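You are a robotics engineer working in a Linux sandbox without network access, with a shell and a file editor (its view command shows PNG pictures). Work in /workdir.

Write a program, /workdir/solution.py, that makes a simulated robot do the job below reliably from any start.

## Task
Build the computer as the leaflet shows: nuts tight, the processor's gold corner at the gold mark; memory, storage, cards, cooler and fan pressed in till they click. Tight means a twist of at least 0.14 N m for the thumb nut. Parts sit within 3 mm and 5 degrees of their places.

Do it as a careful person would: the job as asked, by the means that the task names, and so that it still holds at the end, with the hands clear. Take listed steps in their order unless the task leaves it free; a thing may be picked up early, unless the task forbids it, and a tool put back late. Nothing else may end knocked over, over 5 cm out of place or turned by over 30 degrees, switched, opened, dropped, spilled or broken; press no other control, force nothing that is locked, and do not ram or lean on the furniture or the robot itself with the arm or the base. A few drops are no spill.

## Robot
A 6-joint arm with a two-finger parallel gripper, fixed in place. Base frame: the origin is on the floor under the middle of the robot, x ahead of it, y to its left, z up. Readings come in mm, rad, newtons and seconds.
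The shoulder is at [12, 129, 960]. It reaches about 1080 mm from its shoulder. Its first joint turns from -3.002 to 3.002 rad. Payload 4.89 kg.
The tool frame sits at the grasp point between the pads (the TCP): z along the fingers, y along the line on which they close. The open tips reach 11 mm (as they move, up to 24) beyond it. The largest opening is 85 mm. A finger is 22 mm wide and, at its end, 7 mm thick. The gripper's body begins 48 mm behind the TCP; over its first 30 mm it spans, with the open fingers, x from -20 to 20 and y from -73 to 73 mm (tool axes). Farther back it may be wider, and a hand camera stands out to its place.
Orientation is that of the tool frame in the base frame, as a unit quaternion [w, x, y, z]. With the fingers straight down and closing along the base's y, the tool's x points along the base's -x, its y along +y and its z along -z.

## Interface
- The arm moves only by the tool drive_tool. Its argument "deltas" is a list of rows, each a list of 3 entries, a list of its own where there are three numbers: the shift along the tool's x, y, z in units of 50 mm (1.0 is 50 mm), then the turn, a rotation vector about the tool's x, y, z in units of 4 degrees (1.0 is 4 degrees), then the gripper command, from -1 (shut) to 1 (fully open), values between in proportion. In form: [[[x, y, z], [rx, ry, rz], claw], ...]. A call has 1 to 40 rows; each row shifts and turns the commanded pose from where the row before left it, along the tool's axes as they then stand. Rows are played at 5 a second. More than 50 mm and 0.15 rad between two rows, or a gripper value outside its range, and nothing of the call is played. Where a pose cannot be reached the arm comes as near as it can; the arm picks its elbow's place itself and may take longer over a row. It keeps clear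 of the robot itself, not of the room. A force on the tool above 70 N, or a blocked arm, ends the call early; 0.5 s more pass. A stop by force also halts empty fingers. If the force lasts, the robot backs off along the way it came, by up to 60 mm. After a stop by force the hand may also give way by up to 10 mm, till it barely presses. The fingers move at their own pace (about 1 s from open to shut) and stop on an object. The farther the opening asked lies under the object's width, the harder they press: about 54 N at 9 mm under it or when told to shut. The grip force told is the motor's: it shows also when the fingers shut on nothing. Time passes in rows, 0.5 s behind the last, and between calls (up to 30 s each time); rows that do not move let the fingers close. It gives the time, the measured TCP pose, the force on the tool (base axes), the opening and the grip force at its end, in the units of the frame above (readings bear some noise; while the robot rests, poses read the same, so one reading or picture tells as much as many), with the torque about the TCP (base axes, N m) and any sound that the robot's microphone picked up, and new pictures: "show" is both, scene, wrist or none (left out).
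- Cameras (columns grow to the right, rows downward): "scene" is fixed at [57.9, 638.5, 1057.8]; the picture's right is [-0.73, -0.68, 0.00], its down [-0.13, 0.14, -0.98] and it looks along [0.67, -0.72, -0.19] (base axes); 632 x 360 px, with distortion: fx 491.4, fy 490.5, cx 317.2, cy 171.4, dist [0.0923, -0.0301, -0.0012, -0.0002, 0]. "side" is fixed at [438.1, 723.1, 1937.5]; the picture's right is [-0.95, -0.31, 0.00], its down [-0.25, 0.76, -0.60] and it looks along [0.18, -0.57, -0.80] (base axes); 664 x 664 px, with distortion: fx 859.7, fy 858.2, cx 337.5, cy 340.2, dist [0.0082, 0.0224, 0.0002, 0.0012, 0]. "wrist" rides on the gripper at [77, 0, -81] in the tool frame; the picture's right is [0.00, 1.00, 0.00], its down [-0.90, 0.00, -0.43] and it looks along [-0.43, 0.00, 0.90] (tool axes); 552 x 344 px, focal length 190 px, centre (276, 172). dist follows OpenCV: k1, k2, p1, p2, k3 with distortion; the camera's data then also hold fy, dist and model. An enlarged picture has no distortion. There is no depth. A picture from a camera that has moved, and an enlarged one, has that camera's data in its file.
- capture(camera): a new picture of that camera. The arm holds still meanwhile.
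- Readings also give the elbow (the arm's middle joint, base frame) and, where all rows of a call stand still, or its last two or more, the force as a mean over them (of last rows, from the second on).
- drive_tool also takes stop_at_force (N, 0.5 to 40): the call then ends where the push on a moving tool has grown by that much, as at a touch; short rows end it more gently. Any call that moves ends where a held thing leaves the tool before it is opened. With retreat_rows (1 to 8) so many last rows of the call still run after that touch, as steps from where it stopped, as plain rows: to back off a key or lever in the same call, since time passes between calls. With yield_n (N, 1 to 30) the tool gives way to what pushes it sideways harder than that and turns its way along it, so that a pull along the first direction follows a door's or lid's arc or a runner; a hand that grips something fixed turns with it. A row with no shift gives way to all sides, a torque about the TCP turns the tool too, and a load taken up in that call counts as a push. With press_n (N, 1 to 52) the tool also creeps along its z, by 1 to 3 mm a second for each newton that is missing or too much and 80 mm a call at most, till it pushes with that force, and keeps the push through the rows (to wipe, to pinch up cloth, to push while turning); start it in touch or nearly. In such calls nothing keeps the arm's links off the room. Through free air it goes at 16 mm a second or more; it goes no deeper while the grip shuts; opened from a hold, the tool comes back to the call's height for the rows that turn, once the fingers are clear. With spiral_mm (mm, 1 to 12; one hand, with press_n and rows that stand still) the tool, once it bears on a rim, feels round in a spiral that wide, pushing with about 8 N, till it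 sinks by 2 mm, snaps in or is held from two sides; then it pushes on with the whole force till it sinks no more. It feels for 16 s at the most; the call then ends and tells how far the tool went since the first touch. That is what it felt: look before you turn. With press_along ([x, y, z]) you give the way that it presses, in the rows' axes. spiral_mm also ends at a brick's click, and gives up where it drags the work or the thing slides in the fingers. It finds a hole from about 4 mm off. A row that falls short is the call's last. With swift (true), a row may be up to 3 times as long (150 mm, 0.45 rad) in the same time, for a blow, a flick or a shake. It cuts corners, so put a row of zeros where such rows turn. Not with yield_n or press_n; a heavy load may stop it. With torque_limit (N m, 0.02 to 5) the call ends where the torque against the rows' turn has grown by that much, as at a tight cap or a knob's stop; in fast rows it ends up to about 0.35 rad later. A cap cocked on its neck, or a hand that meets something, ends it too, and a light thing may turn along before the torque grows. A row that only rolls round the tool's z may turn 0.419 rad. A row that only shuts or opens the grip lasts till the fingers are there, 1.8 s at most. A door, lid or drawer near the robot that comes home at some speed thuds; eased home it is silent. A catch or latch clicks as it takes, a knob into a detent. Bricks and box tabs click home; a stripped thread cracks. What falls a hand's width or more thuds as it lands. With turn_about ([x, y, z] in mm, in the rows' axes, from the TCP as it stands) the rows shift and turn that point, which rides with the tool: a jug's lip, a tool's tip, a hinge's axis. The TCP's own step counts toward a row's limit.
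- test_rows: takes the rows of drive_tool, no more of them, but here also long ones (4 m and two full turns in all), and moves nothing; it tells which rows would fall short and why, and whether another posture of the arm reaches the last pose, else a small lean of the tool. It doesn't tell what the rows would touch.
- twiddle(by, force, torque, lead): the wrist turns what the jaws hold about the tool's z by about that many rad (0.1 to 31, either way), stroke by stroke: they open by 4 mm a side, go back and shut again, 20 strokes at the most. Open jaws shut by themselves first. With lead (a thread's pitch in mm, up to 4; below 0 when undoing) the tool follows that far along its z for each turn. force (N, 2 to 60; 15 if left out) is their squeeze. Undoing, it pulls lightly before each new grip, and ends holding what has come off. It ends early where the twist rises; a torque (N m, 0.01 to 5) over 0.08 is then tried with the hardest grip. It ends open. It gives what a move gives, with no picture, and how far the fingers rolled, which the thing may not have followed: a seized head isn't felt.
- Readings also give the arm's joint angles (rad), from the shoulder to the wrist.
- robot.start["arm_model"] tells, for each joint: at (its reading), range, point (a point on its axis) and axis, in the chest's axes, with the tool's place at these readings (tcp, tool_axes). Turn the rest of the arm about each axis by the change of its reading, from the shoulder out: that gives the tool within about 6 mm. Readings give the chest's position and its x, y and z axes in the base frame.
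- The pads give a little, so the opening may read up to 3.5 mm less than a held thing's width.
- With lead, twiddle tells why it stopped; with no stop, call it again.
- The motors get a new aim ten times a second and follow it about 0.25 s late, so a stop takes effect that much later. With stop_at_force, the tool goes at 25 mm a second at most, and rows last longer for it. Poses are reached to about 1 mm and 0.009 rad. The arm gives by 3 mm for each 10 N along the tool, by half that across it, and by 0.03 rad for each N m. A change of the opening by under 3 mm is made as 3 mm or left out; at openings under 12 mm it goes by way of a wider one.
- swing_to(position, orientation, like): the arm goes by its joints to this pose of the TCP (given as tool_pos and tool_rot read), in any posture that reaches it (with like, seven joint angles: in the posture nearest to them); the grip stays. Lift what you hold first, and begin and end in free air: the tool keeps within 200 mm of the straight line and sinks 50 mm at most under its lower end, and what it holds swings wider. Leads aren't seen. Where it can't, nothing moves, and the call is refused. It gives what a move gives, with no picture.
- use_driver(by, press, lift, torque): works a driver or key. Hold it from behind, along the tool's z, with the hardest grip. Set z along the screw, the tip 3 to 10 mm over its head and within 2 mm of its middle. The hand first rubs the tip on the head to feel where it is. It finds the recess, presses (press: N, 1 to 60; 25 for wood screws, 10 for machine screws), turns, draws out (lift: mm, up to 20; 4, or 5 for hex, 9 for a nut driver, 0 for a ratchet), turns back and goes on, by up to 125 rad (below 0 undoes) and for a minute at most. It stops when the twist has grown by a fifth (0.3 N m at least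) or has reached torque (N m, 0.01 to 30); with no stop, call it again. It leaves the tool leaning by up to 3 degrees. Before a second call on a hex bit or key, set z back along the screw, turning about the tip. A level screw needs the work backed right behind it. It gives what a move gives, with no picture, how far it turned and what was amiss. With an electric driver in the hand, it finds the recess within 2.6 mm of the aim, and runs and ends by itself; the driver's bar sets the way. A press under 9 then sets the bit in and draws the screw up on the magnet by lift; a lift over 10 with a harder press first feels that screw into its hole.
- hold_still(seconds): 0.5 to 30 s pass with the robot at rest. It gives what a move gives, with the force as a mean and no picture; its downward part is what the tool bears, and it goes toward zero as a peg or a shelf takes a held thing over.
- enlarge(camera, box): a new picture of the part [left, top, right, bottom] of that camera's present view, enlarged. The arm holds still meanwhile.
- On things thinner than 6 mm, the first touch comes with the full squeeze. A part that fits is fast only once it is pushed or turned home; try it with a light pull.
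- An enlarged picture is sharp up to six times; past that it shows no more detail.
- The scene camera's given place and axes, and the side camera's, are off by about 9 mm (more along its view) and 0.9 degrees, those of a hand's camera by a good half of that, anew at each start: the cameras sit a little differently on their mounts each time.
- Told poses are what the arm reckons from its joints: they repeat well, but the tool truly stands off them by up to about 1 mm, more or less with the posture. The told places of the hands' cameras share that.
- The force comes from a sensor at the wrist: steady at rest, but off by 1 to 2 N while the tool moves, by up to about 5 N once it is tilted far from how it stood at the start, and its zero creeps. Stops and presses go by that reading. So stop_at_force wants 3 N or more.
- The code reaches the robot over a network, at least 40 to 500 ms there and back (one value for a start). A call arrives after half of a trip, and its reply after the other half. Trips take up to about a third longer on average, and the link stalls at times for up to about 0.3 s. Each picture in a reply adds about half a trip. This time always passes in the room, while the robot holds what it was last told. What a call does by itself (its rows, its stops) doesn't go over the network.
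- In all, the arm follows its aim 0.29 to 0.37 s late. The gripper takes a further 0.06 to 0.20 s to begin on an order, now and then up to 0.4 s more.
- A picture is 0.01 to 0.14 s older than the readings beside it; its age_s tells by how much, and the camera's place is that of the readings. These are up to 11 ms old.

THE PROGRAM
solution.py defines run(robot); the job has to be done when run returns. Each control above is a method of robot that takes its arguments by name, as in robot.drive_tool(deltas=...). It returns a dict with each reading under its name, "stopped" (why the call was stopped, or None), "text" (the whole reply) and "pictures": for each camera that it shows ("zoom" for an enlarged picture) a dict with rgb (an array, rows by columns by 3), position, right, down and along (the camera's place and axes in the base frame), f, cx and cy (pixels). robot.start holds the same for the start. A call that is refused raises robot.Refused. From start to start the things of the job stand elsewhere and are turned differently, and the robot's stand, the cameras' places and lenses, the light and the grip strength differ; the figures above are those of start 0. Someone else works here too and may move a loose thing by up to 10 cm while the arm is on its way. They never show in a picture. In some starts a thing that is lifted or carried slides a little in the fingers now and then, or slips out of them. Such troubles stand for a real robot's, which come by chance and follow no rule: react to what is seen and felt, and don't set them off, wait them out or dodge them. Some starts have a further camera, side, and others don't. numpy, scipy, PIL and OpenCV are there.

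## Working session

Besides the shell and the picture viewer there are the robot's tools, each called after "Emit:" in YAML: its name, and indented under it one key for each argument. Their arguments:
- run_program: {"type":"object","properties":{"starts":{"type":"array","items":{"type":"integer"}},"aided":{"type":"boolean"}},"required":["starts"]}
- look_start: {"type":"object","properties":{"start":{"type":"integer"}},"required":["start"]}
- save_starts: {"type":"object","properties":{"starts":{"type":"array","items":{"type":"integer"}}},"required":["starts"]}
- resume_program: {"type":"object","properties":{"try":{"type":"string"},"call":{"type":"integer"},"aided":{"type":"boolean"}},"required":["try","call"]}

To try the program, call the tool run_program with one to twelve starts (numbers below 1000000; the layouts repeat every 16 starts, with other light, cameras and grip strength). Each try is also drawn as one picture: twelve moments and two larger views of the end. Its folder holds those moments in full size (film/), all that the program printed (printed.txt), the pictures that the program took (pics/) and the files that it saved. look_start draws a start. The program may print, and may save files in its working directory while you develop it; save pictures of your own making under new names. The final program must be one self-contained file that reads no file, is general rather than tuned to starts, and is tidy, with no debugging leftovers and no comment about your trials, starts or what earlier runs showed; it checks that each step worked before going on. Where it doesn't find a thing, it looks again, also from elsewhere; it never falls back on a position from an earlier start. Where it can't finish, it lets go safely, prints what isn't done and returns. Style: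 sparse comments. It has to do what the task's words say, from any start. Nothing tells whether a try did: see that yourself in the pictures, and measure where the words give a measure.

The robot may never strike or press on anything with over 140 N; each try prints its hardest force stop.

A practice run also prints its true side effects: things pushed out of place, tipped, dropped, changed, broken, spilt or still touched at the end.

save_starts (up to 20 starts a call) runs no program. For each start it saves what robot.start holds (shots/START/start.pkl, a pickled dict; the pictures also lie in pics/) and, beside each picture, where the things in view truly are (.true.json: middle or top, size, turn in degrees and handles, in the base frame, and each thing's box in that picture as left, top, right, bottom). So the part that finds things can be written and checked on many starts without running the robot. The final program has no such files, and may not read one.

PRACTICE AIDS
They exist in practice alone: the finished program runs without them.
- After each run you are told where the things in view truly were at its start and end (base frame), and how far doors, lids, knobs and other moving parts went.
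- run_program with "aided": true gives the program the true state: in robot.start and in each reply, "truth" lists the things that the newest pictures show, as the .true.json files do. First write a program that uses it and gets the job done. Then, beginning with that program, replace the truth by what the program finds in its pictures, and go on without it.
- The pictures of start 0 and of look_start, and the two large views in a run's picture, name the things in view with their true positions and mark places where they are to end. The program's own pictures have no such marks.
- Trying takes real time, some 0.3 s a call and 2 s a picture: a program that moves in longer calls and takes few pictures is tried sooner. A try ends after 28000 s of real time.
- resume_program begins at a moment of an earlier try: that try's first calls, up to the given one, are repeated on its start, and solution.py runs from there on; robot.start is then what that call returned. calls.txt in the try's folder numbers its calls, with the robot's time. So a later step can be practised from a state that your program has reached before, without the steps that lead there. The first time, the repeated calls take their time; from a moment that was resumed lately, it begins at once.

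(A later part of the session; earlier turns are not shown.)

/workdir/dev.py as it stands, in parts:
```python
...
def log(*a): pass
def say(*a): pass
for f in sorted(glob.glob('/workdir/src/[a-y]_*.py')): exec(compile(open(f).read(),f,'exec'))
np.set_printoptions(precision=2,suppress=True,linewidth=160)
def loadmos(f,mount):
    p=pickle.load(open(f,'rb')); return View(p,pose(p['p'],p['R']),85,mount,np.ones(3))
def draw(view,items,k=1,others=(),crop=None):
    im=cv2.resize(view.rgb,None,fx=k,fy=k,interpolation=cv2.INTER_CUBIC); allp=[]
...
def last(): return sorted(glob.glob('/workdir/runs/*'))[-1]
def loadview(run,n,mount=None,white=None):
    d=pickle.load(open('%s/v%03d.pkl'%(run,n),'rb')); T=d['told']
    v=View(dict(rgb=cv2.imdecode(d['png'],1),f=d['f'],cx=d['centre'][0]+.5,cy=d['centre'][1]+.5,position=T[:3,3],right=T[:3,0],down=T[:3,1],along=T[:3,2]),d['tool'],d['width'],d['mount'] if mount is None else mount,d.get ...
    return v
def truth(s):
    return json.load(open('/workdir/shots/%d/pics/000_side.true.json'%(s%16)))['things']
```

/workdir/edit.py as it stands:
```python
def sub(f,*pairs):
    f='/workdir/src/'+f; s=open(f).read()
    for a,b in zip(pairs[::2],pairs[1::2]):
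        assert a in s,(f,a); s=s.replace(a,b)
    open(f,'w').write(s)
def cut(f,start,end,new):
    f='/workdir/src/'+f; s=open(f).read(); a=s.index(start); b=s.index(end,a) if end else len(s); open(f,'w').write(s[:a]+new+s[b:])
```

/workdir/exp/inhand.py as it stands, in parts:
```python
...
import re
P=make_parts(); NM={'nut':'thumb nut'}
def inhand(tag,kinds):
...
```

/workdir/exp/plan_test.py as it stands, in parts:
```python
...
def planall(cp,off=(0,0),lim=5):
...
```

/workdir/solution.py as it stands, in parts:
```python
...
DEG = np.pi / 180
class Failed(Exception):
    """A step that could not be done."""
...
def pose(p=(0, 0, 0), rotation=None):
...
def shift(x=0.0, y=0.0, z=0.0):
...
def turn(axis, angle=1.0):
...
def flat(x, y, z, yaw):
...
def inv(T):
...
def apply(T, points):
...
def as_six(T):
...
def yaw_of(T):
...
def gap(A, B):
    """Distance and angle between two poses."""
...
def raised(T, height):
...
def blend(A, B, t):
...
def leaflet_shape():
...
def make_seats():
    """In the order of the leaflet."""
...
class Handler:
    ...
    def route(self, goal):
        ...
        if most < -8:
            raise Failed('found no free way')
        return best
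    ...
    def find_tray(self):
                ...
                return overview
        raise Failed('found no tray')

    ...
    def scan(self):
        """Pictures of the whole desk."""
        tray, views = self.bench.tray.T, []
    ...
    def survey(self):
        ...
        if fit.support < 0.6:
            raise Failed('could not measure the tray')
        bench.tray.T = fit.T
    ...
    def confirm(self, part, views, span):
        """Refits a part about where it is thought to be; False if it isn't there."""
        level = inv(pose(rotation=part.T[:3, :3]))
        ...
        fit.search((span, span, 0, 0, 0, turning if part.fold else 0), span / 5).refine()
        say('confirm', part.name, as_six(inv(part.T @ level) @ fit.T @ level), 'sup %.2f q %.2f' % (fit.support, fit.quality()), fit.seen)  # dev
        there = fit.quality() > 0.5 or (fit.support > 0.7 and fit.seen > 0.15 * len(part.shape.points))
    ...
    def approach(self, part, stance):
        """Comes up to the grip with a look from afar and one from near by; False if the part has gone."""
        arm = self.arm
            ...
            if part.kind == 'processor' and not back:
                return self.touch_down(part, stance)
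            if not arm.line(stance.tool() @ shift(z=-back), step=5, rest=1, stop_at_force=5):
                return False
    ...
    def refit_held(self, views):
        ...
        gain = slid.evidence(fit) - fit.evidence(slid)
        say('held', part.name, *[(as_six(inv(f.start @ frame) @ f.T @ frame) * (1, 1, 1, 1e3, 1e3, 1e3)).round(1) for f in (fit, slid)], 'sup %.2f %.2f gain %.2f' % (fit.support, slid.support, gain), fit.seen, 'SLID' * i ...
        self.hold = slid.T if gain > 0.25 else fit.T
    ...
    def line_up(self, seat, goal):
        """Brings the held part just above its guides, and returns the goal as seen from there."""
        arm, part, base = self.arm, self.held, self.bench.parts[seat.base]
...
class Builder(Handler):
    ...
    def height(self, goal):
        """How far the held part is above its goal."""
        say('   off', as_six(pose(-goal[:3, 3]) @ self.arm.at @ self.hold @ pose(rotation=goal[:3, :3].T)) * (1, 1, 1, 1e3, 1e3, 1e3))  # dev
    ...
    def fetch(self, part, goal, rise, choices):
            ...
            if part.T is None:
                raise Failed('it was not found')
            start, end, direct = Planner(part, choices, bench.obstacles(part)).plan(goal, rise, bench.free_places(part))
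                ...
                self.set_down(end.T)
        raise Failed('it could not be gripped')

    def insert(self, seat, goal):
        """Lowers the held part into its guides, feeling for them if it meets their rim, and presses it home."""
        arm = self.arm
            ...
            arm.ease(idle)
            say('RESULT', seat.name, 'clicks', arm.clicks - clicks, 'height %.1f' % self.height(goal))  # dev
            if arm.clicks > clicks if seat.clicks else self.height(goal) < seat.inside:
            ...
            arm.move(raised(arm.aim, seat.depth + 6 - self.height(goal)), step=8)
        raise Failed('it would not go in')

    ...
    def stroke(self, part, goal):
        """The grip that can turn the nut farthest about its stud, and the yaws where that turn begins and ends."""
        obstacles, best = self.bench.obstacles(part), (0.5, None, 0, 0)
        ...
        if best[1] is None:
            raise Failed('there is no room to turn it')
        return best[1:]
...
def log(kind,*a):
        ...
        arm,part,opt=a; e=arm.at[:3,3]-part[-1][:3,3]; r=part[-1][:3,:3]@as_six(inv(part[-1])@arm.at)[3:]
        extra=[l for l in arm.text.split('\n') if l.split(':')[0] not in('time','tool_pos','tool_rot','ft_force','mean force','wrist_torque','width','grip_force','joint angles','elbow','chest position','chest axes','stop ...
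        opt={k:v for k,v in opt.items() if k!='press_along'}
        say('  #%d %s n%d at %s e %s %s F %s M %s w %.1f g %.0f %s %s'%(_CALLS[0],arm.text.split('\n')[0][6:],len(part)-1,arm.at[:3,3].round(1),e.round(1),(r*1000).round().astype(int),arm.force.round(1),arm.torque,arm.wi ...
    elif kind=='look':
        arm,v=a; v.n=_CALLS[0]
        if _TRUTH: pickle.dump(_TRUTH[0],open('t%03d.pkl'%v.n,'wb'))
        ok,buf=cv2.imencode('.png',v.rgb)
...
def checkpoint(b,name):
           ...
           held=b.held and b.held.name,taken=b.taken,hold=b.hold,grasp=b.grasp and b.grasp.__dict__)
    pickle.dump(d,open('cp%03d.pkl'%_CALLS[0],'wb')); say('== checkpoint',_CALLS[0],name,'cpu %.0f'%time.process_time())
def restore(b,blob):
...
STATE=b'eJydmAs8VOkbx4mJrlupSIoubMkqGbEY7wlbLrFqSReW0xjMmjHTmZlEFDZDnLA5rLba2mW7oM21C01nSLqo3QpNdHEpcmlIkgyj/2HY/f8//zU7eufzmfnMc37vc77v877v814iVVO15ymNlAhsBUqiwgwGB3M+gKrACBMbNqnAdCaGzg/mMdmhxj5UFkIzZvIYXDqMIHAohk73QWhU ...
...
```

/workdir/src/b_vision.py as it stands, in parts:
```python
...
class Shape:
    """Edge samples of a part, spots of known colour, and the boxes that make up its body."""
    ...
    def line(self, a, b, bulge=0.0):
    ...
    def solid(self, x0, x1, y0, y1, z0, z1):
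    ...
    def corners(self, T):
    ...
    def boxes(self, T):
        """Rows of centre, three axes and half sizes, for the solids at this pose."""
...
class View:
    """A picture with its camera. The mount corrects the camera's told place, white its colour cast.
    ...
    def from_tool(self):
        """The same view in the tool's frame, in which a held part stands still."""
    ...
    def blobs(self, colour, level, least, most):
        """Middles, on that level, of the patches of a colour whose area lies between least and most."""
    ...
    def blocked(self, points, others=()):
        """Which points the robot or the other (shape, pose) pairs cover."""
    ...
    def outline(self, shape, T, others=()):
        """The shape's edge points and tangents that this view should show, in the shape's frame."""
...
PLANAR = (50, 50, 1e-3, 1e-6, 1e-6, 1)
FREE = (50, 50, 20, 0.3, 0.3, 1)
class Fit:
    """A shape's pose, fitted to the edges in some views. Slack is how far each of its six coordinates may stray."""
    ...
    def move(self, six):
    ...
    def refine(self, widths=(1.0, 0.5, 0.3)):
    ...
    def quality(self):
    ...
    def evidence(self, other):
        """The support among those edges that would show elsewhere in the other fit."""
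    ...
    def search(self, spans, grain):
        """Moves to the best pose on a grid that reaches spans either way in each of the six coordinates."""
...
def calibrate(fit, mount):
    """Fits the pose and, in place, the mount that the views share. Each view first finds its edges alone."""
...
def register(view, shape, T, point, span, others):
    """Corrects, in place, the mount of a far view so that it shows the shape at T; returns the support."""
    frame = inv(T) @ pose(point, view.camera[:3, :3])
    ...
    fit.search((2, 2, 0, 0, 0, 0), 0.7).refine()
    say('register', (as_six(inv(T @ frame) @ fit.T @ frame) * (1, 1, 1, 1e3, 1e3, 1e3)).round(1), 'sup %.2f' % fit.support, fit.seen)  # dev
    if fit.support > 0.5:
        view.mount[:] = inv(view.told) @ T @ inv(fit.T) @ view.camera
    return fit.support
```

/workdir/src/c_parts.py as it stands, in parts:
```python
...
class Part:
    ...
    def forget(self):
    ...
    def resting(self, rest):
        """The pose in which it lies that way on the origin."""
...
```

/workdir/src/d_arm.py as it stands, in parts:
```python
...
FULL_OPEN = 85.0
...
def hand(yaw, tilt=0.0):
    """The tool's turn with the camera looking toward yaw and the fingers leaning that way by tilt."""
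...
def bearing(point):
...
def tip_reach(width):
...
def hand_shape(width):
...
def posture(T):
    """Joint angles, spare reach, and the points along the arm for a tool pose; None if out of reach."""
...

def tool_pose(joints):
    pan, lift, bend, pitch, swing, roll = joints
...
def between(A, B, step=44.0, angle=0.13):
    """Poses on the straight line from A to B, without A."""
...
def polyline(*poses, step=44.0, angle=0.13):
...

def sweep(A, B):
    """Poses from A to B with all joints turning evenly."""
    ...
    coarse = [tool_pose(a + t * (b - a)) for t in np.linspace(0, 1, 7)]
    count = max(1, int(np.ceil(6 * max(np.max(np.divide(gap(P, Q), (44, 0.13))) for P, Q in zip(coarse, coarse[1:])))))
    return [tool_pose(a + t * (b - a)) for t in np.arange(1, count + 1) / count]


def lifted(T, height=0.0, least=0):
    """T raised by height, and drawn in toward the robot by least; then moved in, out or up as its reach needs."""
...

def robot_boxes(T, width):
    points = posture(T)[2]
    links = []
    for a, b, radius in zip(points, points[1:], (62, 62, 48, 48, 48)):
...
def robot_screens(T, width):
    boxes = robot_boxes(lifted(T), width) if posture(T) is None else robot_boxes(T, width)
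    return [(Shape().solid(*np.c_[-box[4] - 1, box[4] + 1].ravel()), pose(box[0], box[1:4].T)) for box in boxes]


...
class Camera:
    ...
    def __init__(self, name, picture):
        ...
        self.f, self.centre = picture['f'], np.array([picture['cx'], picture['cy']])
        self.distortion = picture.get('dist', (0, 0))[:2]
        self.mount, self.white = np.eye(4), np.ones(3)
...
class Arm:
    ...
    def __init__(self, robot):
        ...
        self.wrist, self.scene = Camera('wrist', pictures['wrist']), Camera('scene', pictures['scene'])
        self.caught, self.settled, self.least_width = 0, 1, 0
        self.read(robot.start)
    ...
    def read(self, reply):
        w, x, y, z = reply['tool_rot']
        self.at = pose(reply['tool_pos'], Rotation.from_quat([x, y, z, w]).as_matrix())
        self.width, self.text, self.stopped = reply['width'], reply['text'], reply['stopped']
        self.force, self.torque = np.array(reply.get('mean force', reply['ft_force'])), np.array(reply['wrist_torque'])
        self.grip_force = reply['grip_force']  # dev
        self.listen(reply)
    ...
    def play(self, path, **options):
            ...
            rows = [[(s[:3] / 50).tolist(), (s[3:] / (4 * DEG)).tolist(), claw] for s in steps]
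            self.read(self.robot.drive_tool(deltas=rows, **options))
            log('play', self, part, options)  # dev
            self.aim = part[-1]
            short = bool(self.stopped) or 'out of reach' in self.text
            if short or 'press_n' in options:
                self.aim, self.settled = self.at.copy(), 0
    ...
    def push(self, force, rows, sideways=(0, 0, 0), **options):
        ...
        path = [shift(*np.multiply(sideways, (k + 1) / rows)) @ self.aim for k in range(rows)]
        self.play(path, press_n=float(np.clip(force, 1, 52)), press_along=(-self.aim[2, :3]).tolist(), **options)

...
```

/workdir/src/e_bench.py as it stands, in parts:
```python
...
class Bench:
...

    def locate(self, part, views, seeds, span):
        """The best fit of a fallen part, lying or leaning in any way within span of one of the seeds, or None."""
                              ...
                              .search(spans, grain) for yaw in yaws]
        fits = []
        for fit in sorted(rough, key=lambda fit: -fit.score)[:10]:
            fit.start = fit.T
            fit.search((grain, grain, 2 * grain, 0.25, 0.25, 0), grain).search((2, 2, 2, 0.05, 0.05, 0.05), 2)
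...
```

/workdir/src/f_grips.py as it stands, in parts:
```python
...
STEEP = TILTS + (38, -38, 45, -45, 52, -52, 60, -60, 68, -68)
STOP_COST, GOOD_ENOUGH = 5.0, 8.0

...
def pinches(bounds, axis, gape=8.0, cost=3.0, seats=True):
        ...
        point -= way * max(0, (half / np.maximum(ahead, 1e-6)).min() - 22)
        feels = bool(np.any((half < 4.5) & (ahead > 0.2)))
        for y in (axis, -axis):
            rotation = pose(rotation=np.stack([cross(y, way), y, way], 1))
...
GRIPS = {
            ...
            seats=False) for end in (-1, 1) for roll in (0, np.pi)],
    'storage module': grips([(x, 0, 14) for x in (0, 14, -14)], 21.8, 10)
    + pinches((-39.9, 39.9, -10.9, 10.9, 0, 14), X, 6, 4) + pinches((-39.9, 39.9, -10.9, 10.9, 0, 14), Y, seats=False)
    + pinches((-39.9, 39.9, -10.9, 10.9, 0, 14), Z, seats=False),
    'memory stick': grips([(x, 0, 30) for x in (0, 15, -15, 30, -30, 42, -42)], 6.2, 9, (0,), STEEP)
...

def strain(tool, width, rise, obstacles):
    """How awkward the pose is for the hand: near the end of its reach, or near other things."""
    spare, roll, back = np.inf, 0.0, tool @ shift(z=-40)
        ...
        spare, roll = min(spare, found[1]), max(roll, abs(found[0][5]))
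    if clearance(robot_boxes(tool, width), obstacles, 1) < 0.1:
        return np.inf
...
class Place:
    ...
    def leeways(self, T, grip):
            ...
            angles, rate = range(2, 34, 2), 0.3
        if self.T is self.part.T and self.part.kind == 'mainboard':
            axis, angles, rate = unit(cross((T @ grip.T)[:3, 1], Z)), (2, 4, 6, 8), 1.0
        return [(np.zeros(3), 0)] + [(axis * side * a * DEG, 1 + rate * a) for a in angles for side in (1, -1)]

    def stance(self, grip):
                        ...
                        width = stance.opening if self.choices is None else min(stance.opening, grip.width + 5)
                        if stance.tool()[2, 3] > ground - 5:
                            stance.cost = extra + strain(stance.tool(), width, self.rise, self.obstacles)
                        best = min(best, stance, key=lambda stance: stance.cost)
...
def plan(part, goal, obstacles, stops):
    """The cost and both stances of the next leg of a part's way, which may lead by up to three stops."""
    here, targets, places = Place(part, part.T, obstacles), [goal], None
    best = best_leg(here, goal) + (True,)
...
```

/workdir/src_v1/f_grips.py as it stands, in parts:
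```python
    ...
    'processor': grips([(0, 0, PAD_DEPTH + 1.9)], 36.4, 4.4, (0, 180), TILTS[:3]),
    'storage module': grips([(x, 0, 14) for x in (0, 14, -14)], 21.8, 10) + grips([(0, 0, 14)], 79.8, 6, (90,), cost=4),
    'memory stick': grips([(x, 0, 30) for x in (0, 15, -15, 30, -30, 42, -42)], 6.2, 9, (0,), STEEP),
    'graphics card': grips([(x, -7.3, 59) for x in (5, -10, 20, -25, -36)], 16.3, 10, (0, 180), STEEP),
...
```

View /tmp/s.png

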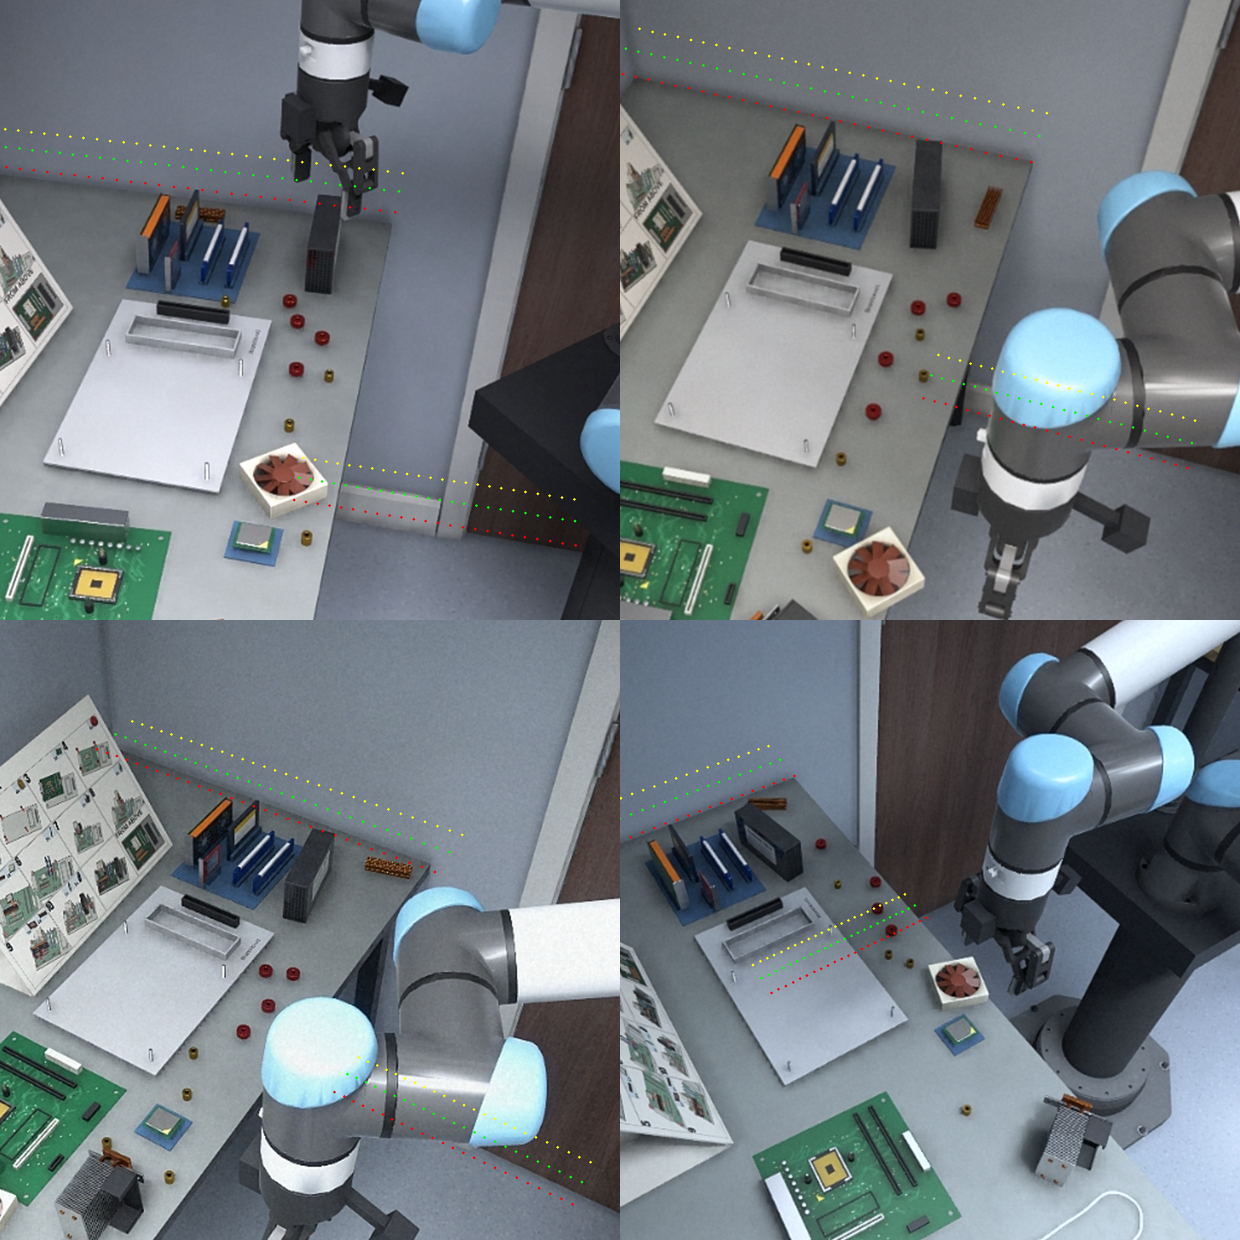

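```bash
cd /workdir; python3 - <<'E'
from edit import *
sub('f_grips.py',"""        if self.T is self.part.T and self.part.kind == 'mainboard':
            axis, angles, rate = unit(cross((T @ grip.T)[:3, 1], Z)), (2, 4, 6, 8), 1.0
""","""        elif self.T is self.part.T and grip.seats and not grip.feels and abs((T @ grip.T)[2, 1]) < 0.5:
            axis, angles, rate = unit(cross((T @ grip.T)[:3, 1], Z)), (2, 4, 6, 8, 11, 14), 1.0
""",
"grips([(x, 0, 14) for x in (0, 14, -14)], 21.8, 10)","grips([(x, 0, z) for z in (14, 17) for x in (0, 14, -14, 28, -28)], 21.8, 8)")
E
python3 - <<'E'
from exp.plan_test import *
for run in ('runs/020_start28','runs/020_start22','runs/020_start20'):
    cp=sorted(glob.glob(run+'/cp*.pkl'))[0]
    print(int(run[-2:])%16,'\n    '.join(planall(cp,lim=6)))
E
```

```text
12 storage module 21.2 ([-28, 0, 17], [0.0, 0.0, -1.0], 'y') 14  3s
    fan 6.4 ([2, 0, 22], [-0.8, 0.0, -0.6], 'y') 0  1s
6 storage module 10.3 ([0, 2, 12], [-0.0, -0.3, -1.0], 'x') 0 STOP 2s
    memory stick 2 8.4 ([0, 0, 30], [0.5, 0.0, -0.9], 'y') 0  1s
    cooler 9.7 ([0, 0, 90], [0.0, -0.5, -0.9], 'x') 0 STOP 1s
    fan 13.6 ([0, 0, 22], [0.5, 0.0, -0.9], 'y') 0 STOP 1s
    network card 7.8 ([0, -2, 50], [0.6, 0.0, -0.8], 'y') 6  2s
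    graphics card 17.4 ([5, -7, 66], [0.8, 0.0, -0.6], 'y') 32  6s
    drive 11.9 ([0, 0, 58], [0.7, 0.0, -0.7], 'y') 18  4s
4 memory stick 1 6.1 ([-30, 0, 30], [0.0, 0.0, -1.0], 'y') 0  2s
    cooler 7.9 ([0, 0, 90], [-0.0, -0.3, -1.0], 'x') 0 STOP 1s
    graphics card 8.0 ([5, -7, 59], [0.6, 0.0, -0.8], 'y') 8  2s
```

```bash
cd /workdir; python3 - <<'E'
from edit import *
sub('f_grips.py',"""        feels = bool(np.any((half < 4.5) & (ahead > 0.2)))
""","""        feels = bool(np.any((half < tips + 1) & (ahead > 0.2)))
""",
"""    + pinches((-39.9, 39.9, -10.9, 10.9, 0, 14), X, 6, 4) + pinches((-39.9, 39.9, -10.9, 10.9, 0, 14), Y, seats=False)
    + pinches((-39.9, 39.9, -10.9, 10.9, 0, 14), Z, seats=False),""",
"""    + grips([(0, 0, 14)], 79.8, 6, (90,), cost=4)
    + [grip for axis in (X, Y, Z) for grip in pinches((-39.9, 39.9, -10.9, 10.9, 0, 14), axis, 6, 4, False)],""",
"""def strain(tool, width, rise, obstacles):
    \"\"\"How awkward the pose is for the hand: near the end of its reach, or near other things.\"\"\"""",
"""def strain(tool, shut, width, rise, obstacles):
    \"\"\"How awkward the pose is for the hand, shut or at that width: near the end of its reach, or near other things.\"\"\"""",
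"""    if clearance(robot_boxes(tool, width), obstacles, 1) < 0.1:""",
"""    if clearance(np.r_[robot_boxes(tool, width), hand_boxes(tool, shut)], obstacles, 1) < 0.1:""",
"""                        if stance.tool()[2, 3] > ground - 5:
                            stance.cost = extra + strain(stance.tool(), width, self.rise, self.obstacles)""",
"""                        tool = raised(stance.tool(), 1.5 * (grip.feels and self.choices is None))
                        if tool[2, 3] > ground - 5:
                            stance.cost = extra + strain(tool, grip.width, width, self.rise, self.obstacles)""",
"here, targets, places = Place(part, part.T, obstacles), [goal], None","here, targets, places = Place(part, part.T, obstacles, RACK_LIFT if part.racked else 20), [goal], None",
"STOP_COST, GOOD_ENOUGH = 5.0, 8.0","STOP_COST, GOOD_ENOUGH, RACK_LIFT = 5.0, 8.0, 32.0")
sub('d_arm.py',"""def sweep(A, B):""","""def sweep(A, B, step):""",
"""    count = max(1, int(np.ceil(6 * max(np.max(np.divide(gap(P, Q), (44, 0.13))) for P, Q in zip(coarse, coarse[1:])))))
""","""    count = 1 + int(6 * max(np.max(np.divide(gap(P, Q), (step, 0.12))) for P, Q in zip(coarse, coarse[1:])))
""",
"""def lifted(T, height=0.0, least=0):""","""def followable(path):
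    \"\"\"Whether the arm reaches all these poses without unwinding its wrist on the way.\"\"\"
    postures = [posture(T) for T in path]
    if any(found is None for found in postures):
        return False
    rolls = np.array([found[0][5] for found in postures])
    return np.abs(rolls).max() < 3.03 and np.abs(np.diff(rolls)).max(initial=0) < 1


def lifted(T, height=0.0, least=0):""",
"""            self.read(self.robot.drive_tool(deltas=rows, **options))
""","""            try:
                self.read(self.robot.drive_tool(deltas=rows, **options))
            except self.robot.Refused as refusal:
                raise Failed(f'a move was refused: {refusal}') from None
""",
"""def robot_boxes(T, width):
    points = posture(T)[2]
    links = []""","""def robot_boxes(T, width):
    points = (posture(T) or posture(lifted(T)))[2]
    links = []""",
"""    boxes = robot_boxes(lifted(T), width) if posture(T) is None else robot_boxes(T, width)
    return [(Shape().solid(*np.c_[-box[4] - 1, box[4] + 1].ravel()), pose(box[0], box[1:4].T)) for box in boxes]""",
"""    return [(Shape().solid(*np.c_[-box[4] - 1, box[4] + 1].ravel()), pose(box[0], box[1:4].T))
            for box in robot_boxes(T, width)]""")
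E
cat > src/g_hands.py <<'E'
# ---------------------------------------------------------------- moving and looking

EMPTY_WAYS = ((125, 0), (165, 0), (165, 70), (220, 40), (220, 140), (300, 220))
LADEN_WAYS = ((25, 0), (45, 0), (65, 0), (90, 0)) + EMPTY_WAYS


class Scout:
    """Moves the hand about the bench and keeps track of what stands where."""

    def __init__(self, robot):
        self.arm, self.bench = Arm(robot), Bench()
        self.held, self.grasp, self.hold, self.scene_known = None, None, None, False

    def load(self, T):
        return np.zeros((0, 5, 3)) if self.held is None else self.held.shape.boxes(T @ self.hold)

    def body(self, T):
        return np.r_[robot_boxes(T, self.arm.opening if self.held is None else self.grasp.width), self.load(T)]

    def cruise(self, A, B):
        """The way across. A held part keeps to a straight line, and with it over the desk."""
        if self.held is None:
            return sweep(A, B, 44)

        def place(T):
            return np.r_[apply(T @ self.hold, self.held.shape.middle)[:2], lowest(self.body(T))]

        path, a, b = sweep(A, B, 24), place(A), place(B)
        return polyline(A, *[lifted(shift(*(a + (b - a) * k / len(path) - place(T))) @ T) for k, T in enumerate(path, 1)])

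    def route(self, goal):
        """Up, across above what is in the way, and down to the goal."""
        start, obstacles, desk = self.arm.aim, self.bench.obstacles(self.held), self.bench.desk
        if gap(start, goal)[0] < 45 and gap(start, goal)[1] < 0.1 and goal[2, 3] > start[2, 3]:
            return between(start, goal)
        ways, step, dwell = (EMPTY_WAYS, 44, 1) if self.held is None else (LADEN_WAYS, 24, 2)
        first, last = (clearance(self.body(T), obstacles) for T in (start, goal))
        best, most = None, -8
        for height, pull in ways:
            try:
                tops = [lifted(T, max(0, desk + height - lowest(self.body(T)))) for T in (start, goal)]
                ends = [lifted(T, 0, pull) for T in tops]
                across = [ends[0]] * dwell + self.cruise(*ends) + [ends[1]] * dwell
            except Failed:
                continue
            path = polyline(start, tops[0], ends[0], step=step) + across + polyline(ends[1], tops[1], goal, step=step)
            if self.held is None:
                worst = min(lowest(self.body(T)) for T in across) - desk - 105
            else:
                worst = min(clearance(self.load(T), obstacles) for T in across) - 14
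            if worst > most and followable(path):
                wanted = [min(20, first + gap(T, start)[0] / 12, last + gap(T, goal)[0] / 12) - 3 for T in path]
                worst = min(worst, *(clearance(self.body(T), obstacles) - room for T, room in zip(path, wanted)))
                if worst > most:
                    best, most = path, worst
                if worst >= 0:
                    break
        say('route', height, pull, round(most, 1))  # dev
        if best is None:
            raise Failed('found no free way')
        return best

    def travel(self, goal):
        self.arm.glide(self.route(goal))

    def vantage(self, T):
        """The pose, moved toward the middle of the bench as far as the arm needs to stand free."""
        obstacles, inward = self.bench.obstacles(), apply(self.bench.tray.T, (50, -120, 330)) - T[:3, 3]
        for share in np.linspace(0, 1, 11):
            free = lifted(shift(*inward * share) @ T)
            if clearance(self.body(free), obstacles) > 15:
                break
        return free

    def find_tray(self):
        bench, arm = self.bench, self.arm
        for way in np.radians((-10, -45, 25, -80, 60)):
            self.travel(turn(Z, way) @ shift(480, 0, 1150) @ hand(0, 25 * DEG))
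            overview = arm.look()
            fit = bench.find(bench.tray, [arm.look(2, (u, 135)) for u in (150, 276, 402)])
            if fit is not None and fit.quality() > 0.5:
                bench.tray.T = fit.T
                return overview
        raise Failed('found no tray')

    def round_tray(self):
        """Views of the tray from several sides, which give the camera's true place on the hand."""
        middle, views = apply(self.bench.tray.T, (50, -10, 0)), []
        for spin, lean in ((140, 20), (70, 20), (0, 0), (-90, 20)):
            rotation = turn(Z, bearing(middle)) @ turn(Y, -lean * DEG) @ hand(spin * DEG)
            self.travel(lifted(shift(*middle) @ rotation @ shift(z=-190)))
            views.append(self.arm.look(1.3, (276, 172)))
        return views

    def scan(self):
        """Pictures of the whole desk."""
        tray, views = self.bench.tray.T, []
        stations = [lifted(shift(*apply(tray, (x, -150, 320))) @ hand(yaw_of(tray) + 90 * DEG, 3 * DEG))
                    for x in (-350, -100, 150, 400)]
        if gap(self.arm.aim, stations[-1])[0] < gap(self.arm.aim, stations[0])[0]:
            stations.reverse()
        for station in stations:
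            self.travel(station)
            views += [self.arm.look(2.1, (276, v)) for v in (82, 180)]
        return views

    def place_scene_camera(self):
        """Finds the fixed camera's true place from its view of the tray."""
        tray, scene = self.bench.tray, self.arm.scene
        view = self.arm.watch(tray.shape.corners(tray.T), 50)
        scene.balance([view])
        self.scene_known = register(view, tray.shape, tray.T, tray.middle, 35, self.bench.others(tray))
        scene.mount = view.mount

    def survey(self):
        bench, arm = self.bench, self.arm
        overview = self.find_tray()
        bench.find_leaflet([overview])
        close, views = self.round_tray(), self.scan()
        arm.wrist.balance(views)
        fit = Fit(bench.tray.shape, bench.tray.T, close + views, (20, 20, 5, 0.002, 0.002, 0.05))
        calibrate(fit, arm.wrist.mount)
        say('tray', as_six(fit.T), 'support', fit.support, 'mount', as_six(arm.wrist.mount))  # dev
        if fit.support < 0.6:
            raise Failed('could not measure the tray')
        bench.tray.T = fit.T
        bench.find_leaflet([overview] + views)
        bench.find_rack(views)
        bench.find_loose(views)
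        self.place_scene_camera()

    def look_at(self, part, T, margin=10.0):
        return self.arm.look_at(part.shape.corners(T), margin)

    def circle(self, point, radius, distance=190.0, spins=(100, 0, -100)):
        """Pictures of what lies within radius of the point, from several sides."""
        self.arm.opening, views = FULL_OPEN, []
        for spin in spins:
            rotation = hand(bearing(point) + spin * DEG)
            self.travel(self.vantage(shift(*point) @ rotation @ shift(25, 0, -distance)))
            views.append(self.arm.look_at(np.array([point]), radius))
        return views

    def confirm(self, part, views, span):
        """Refits a part about where it is thought to be; False if it isn't there."""
        level = inv(pose(rotation=part.T[:3, :3]))
        turning = 0.05 if part.fold or part.last is not None else 1e-6
        leaning = (0.02, 0.02) if part.last is not None else (1e-6, 1e-6)
        fit = Fit(part.shape, part.T, views, (span, span, 1, *leaning, turning), self.bench.others(part), level)
        fit.search((span, span, 0, 0, 0, turning if part.fold else 0), span / 5).refine()
        say('confirm', part.name, as_six(inv(part.T @ level) @ fit.T @ level), 'sup %.2f q %.2f' % (fit.support, fit.quality()), fit.seen)  # dev
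        there = fit.quality() > 0.5 or (fit.support > 0.7 and fit.seen > min(100, 0.15 * len(part.shape.points)))
        if there:
            part.T = fit.T
        return there

    def follow(self, thing, riders, views):
        """Moves the riders along if the views show that the thing has been pushed."""
        others = self.bench.others(thing)
        still = Fit(thing.shape, thing.T, views, (1, 1, 1e-3, 1e-6, 1e-6, 0.004), others).refine()
        moved = Fit(thing.shape, thing.T, views, PLANAR, others).search((15, 15, 0, 0, 0, 0.06), 2).refine((1.5, 1, 0.5))
        best = moved if moved.evidence(still) > still.evidence(moved) + 0.2 else still
        distance = np.abs(thing.shape.corners(best.T) - thing.shape.corners(thing.T)).max()
        say('follow', thing.name, as_six(inv(thing.T) @ best.T), 'sup %.2f %.2f' % (still.support, moved.support), best.seen)  # dev
        if best.seen > 0.25 * len(thing.shape.points) and best.support > 0.55 and distance > 1.2:
            change = best.T @ inv(thing.T)
            for rider in riders:
                rider.T = change @ rider.T

    def review(self, views):
        """Checks the things that these views show, and looks in them for the loose parts that are gone."""
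        bench = self.bench
        built = [part for part in bench.parts.values() if part.fixed and part not in (bench.rack, bench.parts['pad'])]
        self.follow(bench.board if bench.board.fixed else bench.tray, built, views)
        if bench.rack.T is None:
            bench.find_rack(views)
        else:
            self.follow(bench.rack, [bench.rack] + [part for part in bench.loose() if part.racked], views)
        for part in bench.loose():
            if part.T is not None:
                shown = max(len(view.outline(part.shape, part.T, bench.others(part))[0]) for view in views)
                if shown > 0.3 * len(part.shape.points) and not self.confirm(part, views, 4):
                    part.forget()
        bench.find_loose(views)

    def look_around(self, point):
        self.review(self.circle(np.r_[point[:2], self.bench.desk], 170, 230, (0,)))

    def look_for(self, part, places=()):
        """Searches for a missing part, near where it was last and then all over the desk. It may be in one of the places."""
        bench = self.bench
        if part.last is not None:
            middle = np.r_[part.last[:2], bench.desk + 15]
            views = self.circle(middle, 80 + part.radius)
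            log('fallen', self, part, views)  # dev
            fit = bench.locate(part, views, bench.seeds(part, views, middle, 90), places)
            if fit is not None and self.examine(part, fit.T, places):
                return self.review(views)
        views = self.scan()
        self.review(views)
        if part.T is None:
            fit = bench.locate(part, views, bench.seeds(part, views, part.last, 220), places)
            if fit is not None:
                self.examine(part, fit.T, places)

    def examine(self, part, T, places=()):
        """Takes a close look at how a part lies that is roughly at T; False if it isn't there."""
        middle = apply(T, part.shape.middle)
        views = self.circle(middle, part.radius + 15, 150)
        log('fallen', self, part, views)  # dev
        fit = self.bench.locate(part, views, [(middle, 6)], [T, *places])
        if fit is not None:
            part.T, part.last = fit.T, middle
        return fit is not None


# ---------------------------------------------------------------- taking and putting down

class Handler(Scout):
    """Takes, carries and puts down parts."""

    def come_near(self, stance):
        """Brings the open hand in line with the grip, as far back from it as there is room for."""
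        self.arm.opening, obstacles = stance.opening, self.bench.obstacles()
        for back in (95, 70, 50, 40):
            ready = stance.tool() @ shift(z=-back)
            if followable([raised(ready, 10), ready]) and clearance(self.body(ready), obstacles) > 8:
                break
        self.travel(ready)

    def advance(self, tool):
        return self.arm.line(tool, step=5, rest=1, stop_at_force=5)

    def approach(self, part, stance):
        """Comes up to the grip with a look from afar and one from near by; False if the part has gone."""
        part.T = stance.T
        self.come_near(stance)
        for back, span in ((30, 5), (6 * stance.grip.feels, 2)):
            if not self.confirm(part, [self.look_at(part, part.T)], span):
                return False
            stance.T = part.T
            if not self.advance(stance.tool() @ shift(z=-back)):
                return False
        return not stance.grip.feels or self.touch_down(part, stance)

    def touch_down(self, part, stance):
        """Rests the fingertips on what lies under the part, which tells its true height."""
        arm, tool = self.arm, stance.tool()
        sink = TIP_ROOM + 0.3 - tool[2, 2] * (tip_reach(stance.grip.width) - tip_reach(stance.opening))
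        touched = not arm.line(raised(tool, 1), raised(tool, -sink - 3), step=2, rest=1, stop_at_force=3)
        early = arm.at[2, 3] - tool[2, 3] + sink
        say('touch_down', touched, round(early, 1))  # dev
        if touched and abs(early) < 2.5:
            part.T = stance.T = raised(part.T, early)
        return early < 2.5

    def close_on(self, part, stance):
        """Shuts the jaws on the part; False if they don't find it there."""
        arm, grip = self.arm, stance.grip
        arm.grip(0)
        if arm.width < 1 or abs(arm.width - grip.width) > 4 + 25 * stance.angle:
            arm.grip(stance.opening)
            return False
        self.held, self.grasp, self.hold = part, grip, inv(arm.at) @ stance.tool() @ inv(grip.T)
        self.hold[1, 3] = inv(grip.T)[1, 3]
        arm.settled, arm.least_width = 0, max(0.7, 0.6 * grip.width - 3)
        return True

    def take(self, part, stance):
        """Grips the part and lifts it free; False if it wasn't as expected."""
        arm = self.arm
        if not (self.approach(part, stance) and self.close_on(part, stance)):
            self.retreat()
            self.look_around(part.middle)
            return False
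        obstacles = self.bench.obstacles(part)
        heights = [h for h in (20, 30, 45) if clearance(self.load(raised(arm.at, h)), obstacles) > 2]
        height = RACK_LIFT if part.racked else min(heights, default=20)
        part.racked = False
        if not arm.line(lifted(arm.aim, height), step=10, rest=2):
            raise Failed('it could not be lifted')
        return True

    def retreat(self):
        self.arm.move(lifted(self.arm.aim @ shift(z=-40)))

    def let_go(self, gape):
        arm = self.arm
        self.held.T = arm.at @ self.hold
        self.held, arm.settled, arm.least_width = None, 0, 0
        arm.grip(self.grasp.width + gape)

    def note_loss(self):
        part, self.held, self.arm.least_width = self.held, None, 0
        part.T = self.arm.at @ self.hold
        part.forget()

    def refit_held(self, views):
        """Measures how the part sits in the jaws: as before, unless it has clearly slid."""
        part, frame = self.held, self.grasp.T @ self.grasp.pads
        others = [(shape, inv(views[0].tool) @ T) for shape, T in self.bench.others(part)]
        views = [view.from_tool() for view in views]
        fit = Fit(part.shape, self.hold, views, (0.5, 0.7, 0.4, 0.01, 0.008, 0.01), others, frame).refine()
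        slid = Fit(part.shape, self.hold, views, (5, 0.7, 5, 0.01, 0.1, 0.01), others, frame)
        slid.T = fit.T
        slid.search((9, 0, 10, 0, 0.2, 0), 1.3).refine((1.5, 1, 0.5, 0.3))
        gain = slid.evidence(fit) - fit.evidence(slid)
        say('held', part.name, *[(as_six(inv(inv(self.grasp.T) @ frame) @ f.T @ frame) * (1, 1, 1, 1e3, 1e3, 1e3)).round(1) for f in (fit, slid)], 'sup %.2f %.2f gain %.2f' % (fit.support, slid.support, gain), [len(h) for h in fit.hits], 'SLID' * int(gain > 0.25))  # dev
        log('held', self, views)  # dev
        self.hold = slid.T if gain > 0.25 else fit.T
        part.T = self.arm.at @ self.hold
        log('truth', self)  # dev

    def bringing(self, goal, rise=0.0):
        """The tool's pose that holds the part that far above the goal, as straight as the arm's reach allows."""
        for share in np.linspace(0, 1, 5):
            tool = goal @ inv(pose(self.hold[:3, 3], blend(self.hold, inv(self.grasp.T), share)[:3, :3]))
            if followable([raised(tool, rise + 3), tool]):
                break
        return raised(tool, rise)

    def set_down(self, goal):
        """Lowers the held part till it stands, and lets it go."""
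        arm, part = self.arm, self.held
        self.travel(lifted(self.bringing(goal, 22)))
        self.refit_held([self.look_at(part, arm.at @ self.hold)])
        arm.move(lifted(self.bringing(goal, 18)))
        arm.line(self.bringing(goal, -12), step=4, rest=1, stop_at_force=4)
        self.let_go(self.grasp.gape)
        part.T = flat(*part.T[:2, 3], goal[2, 3], yaw_of(part.T @ inv(goal))) @ pose(rotation=goal[:3, :3])
        self.retreat()

    def put_away(self):
        """Puts the held part down in the nearest place that its grip allows, or else on what lies below."""
        arm, part = self.arm, self.held
        part.T, obstacles = arm.at @ self.hold, self.bench.obstacles(part)
        for _, _, T in self.bench.stops(part):
            stance = Place(part, T, obstacles).stance(self.grasp)
            if stance.cost < np.inf:
                return self.set_down(stance.T)
        arm.line(raised(arm.aim, self.bench.desk - lowest(self.body(arm.aim))), step=5, rest=1, stop_at_force=4)
        self.let_go(self.grasp.gape)
        part.forget()
        self.retreat()

    def clear_way(self, part, goal, cost):
        """Moves a loose neighbour aside if that makes the part much easier to take; False if there is none."""
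        bench = self.bench
        for other in bench.loose():
            if other is part or other.T is None or other.racked or np.linalg.norm(other.middle - part.middle) > 190:
                continue
            if plan(part, goal, bench.obstacles(part, other), lambda: bench.stops(part))[0] < cost - STOP_COST:
                obstacles, leg = bench.obstacles(other), (np.inf, None, None)
                here = Place(other, other.T, obstacles)
                for extra, _, T in bench.stops(other, part.middle):
                    if extra < leg[0]:
                        place = Place(other, T, obstacles, onward=extra)
                        leg = min(leg, best_leg(here, place, leg[0], here), key=lambda leg: leg[0])
                if leg[1] is not None:
                    if self.take(other, leg[1]):
                        self.set_down(leg[2].T)
                    return True
        return False

    def fetch(self, part, T, rise, choices):
        """Takes the part, by way of stops if need be; returns which of its like poses at T to aim for."""
        bench = self.bench
        for _ in range(8):
            for missing in bench.loose():
                if missing.T is None:
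                    self.look_for(missing, [T] * (missing is part))
            if part.T is None:
                raise Failed('it was not found')
            goal = Place(part, T, bench.obstacles(part), rise, choices)
            cost, start, end, direct = plan(part, goal, goal.obstacles, lambda: bench.stops(part))
            if cost > GOOD_ENOUGH + STOP_COST and self.clear_way(part, goal, cost):
                continue
            if start is None:
                raise Failed('found no way to grip it')
            if self.take(part, start):
                checkpoint(self, 'taken ' + part.name)  # dev
                if direct:
                    return end.T
                self.set_down(end.T)
        raise Failed('it could not be gripped')


E
cat > src/h_job.py <<'E'
# ---------------------------------------------------------------- the job

PRESSES = (20, 35, 52, 52)
NUT_TORQUE, NUT_RUN, NUT_TRAVEL, TURNING_HEIGHT = 0.22, 39.0, 65.0, 5.5


class Thread:
    """A nut on its stud. Its axis is learnt from where the shut jaws find it."""

    def __init__(self, point, grip, first, last):
        self.point, self.grip, self.first, self.last = point + TURNING_HEIGHT * Z, grip, first, last
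        self.weight, self.misses, self.twists, self.turned = 0.3 * np.eye(2), [1.0] * 3, [0.0] * 6, 0.0

    def yaw(self, tool):
        return self.first + 0.25 - (self.first + 0.25 - yaw_of(tool @ inv(self.grip.T))) % (2 * np.pi)

    def tool(self, yaw):
        return flat(*self.point, yaw) @ self.grip.T

    def arc(self, tool, end):
        yaw, step = self.yaw(tool), 0.4 if self.grip.T[2, 2] < -0.999 else 0.13
        path = [self.tool(a) for a in np.linspace(yaw, end, 2 + int(abs(end - yaw) / step))]
        return path[1:] if gap(tool, path[0])[0] < 0.3 and step < 0.2 else between(tool, path[0]) + path[1:]

    def note(self, tool):
        across = unit(tool[:2, 1])
        miss = (apply(tool @ inv(self.grip.T), self.grip.point) - self.point)[:2] @ across
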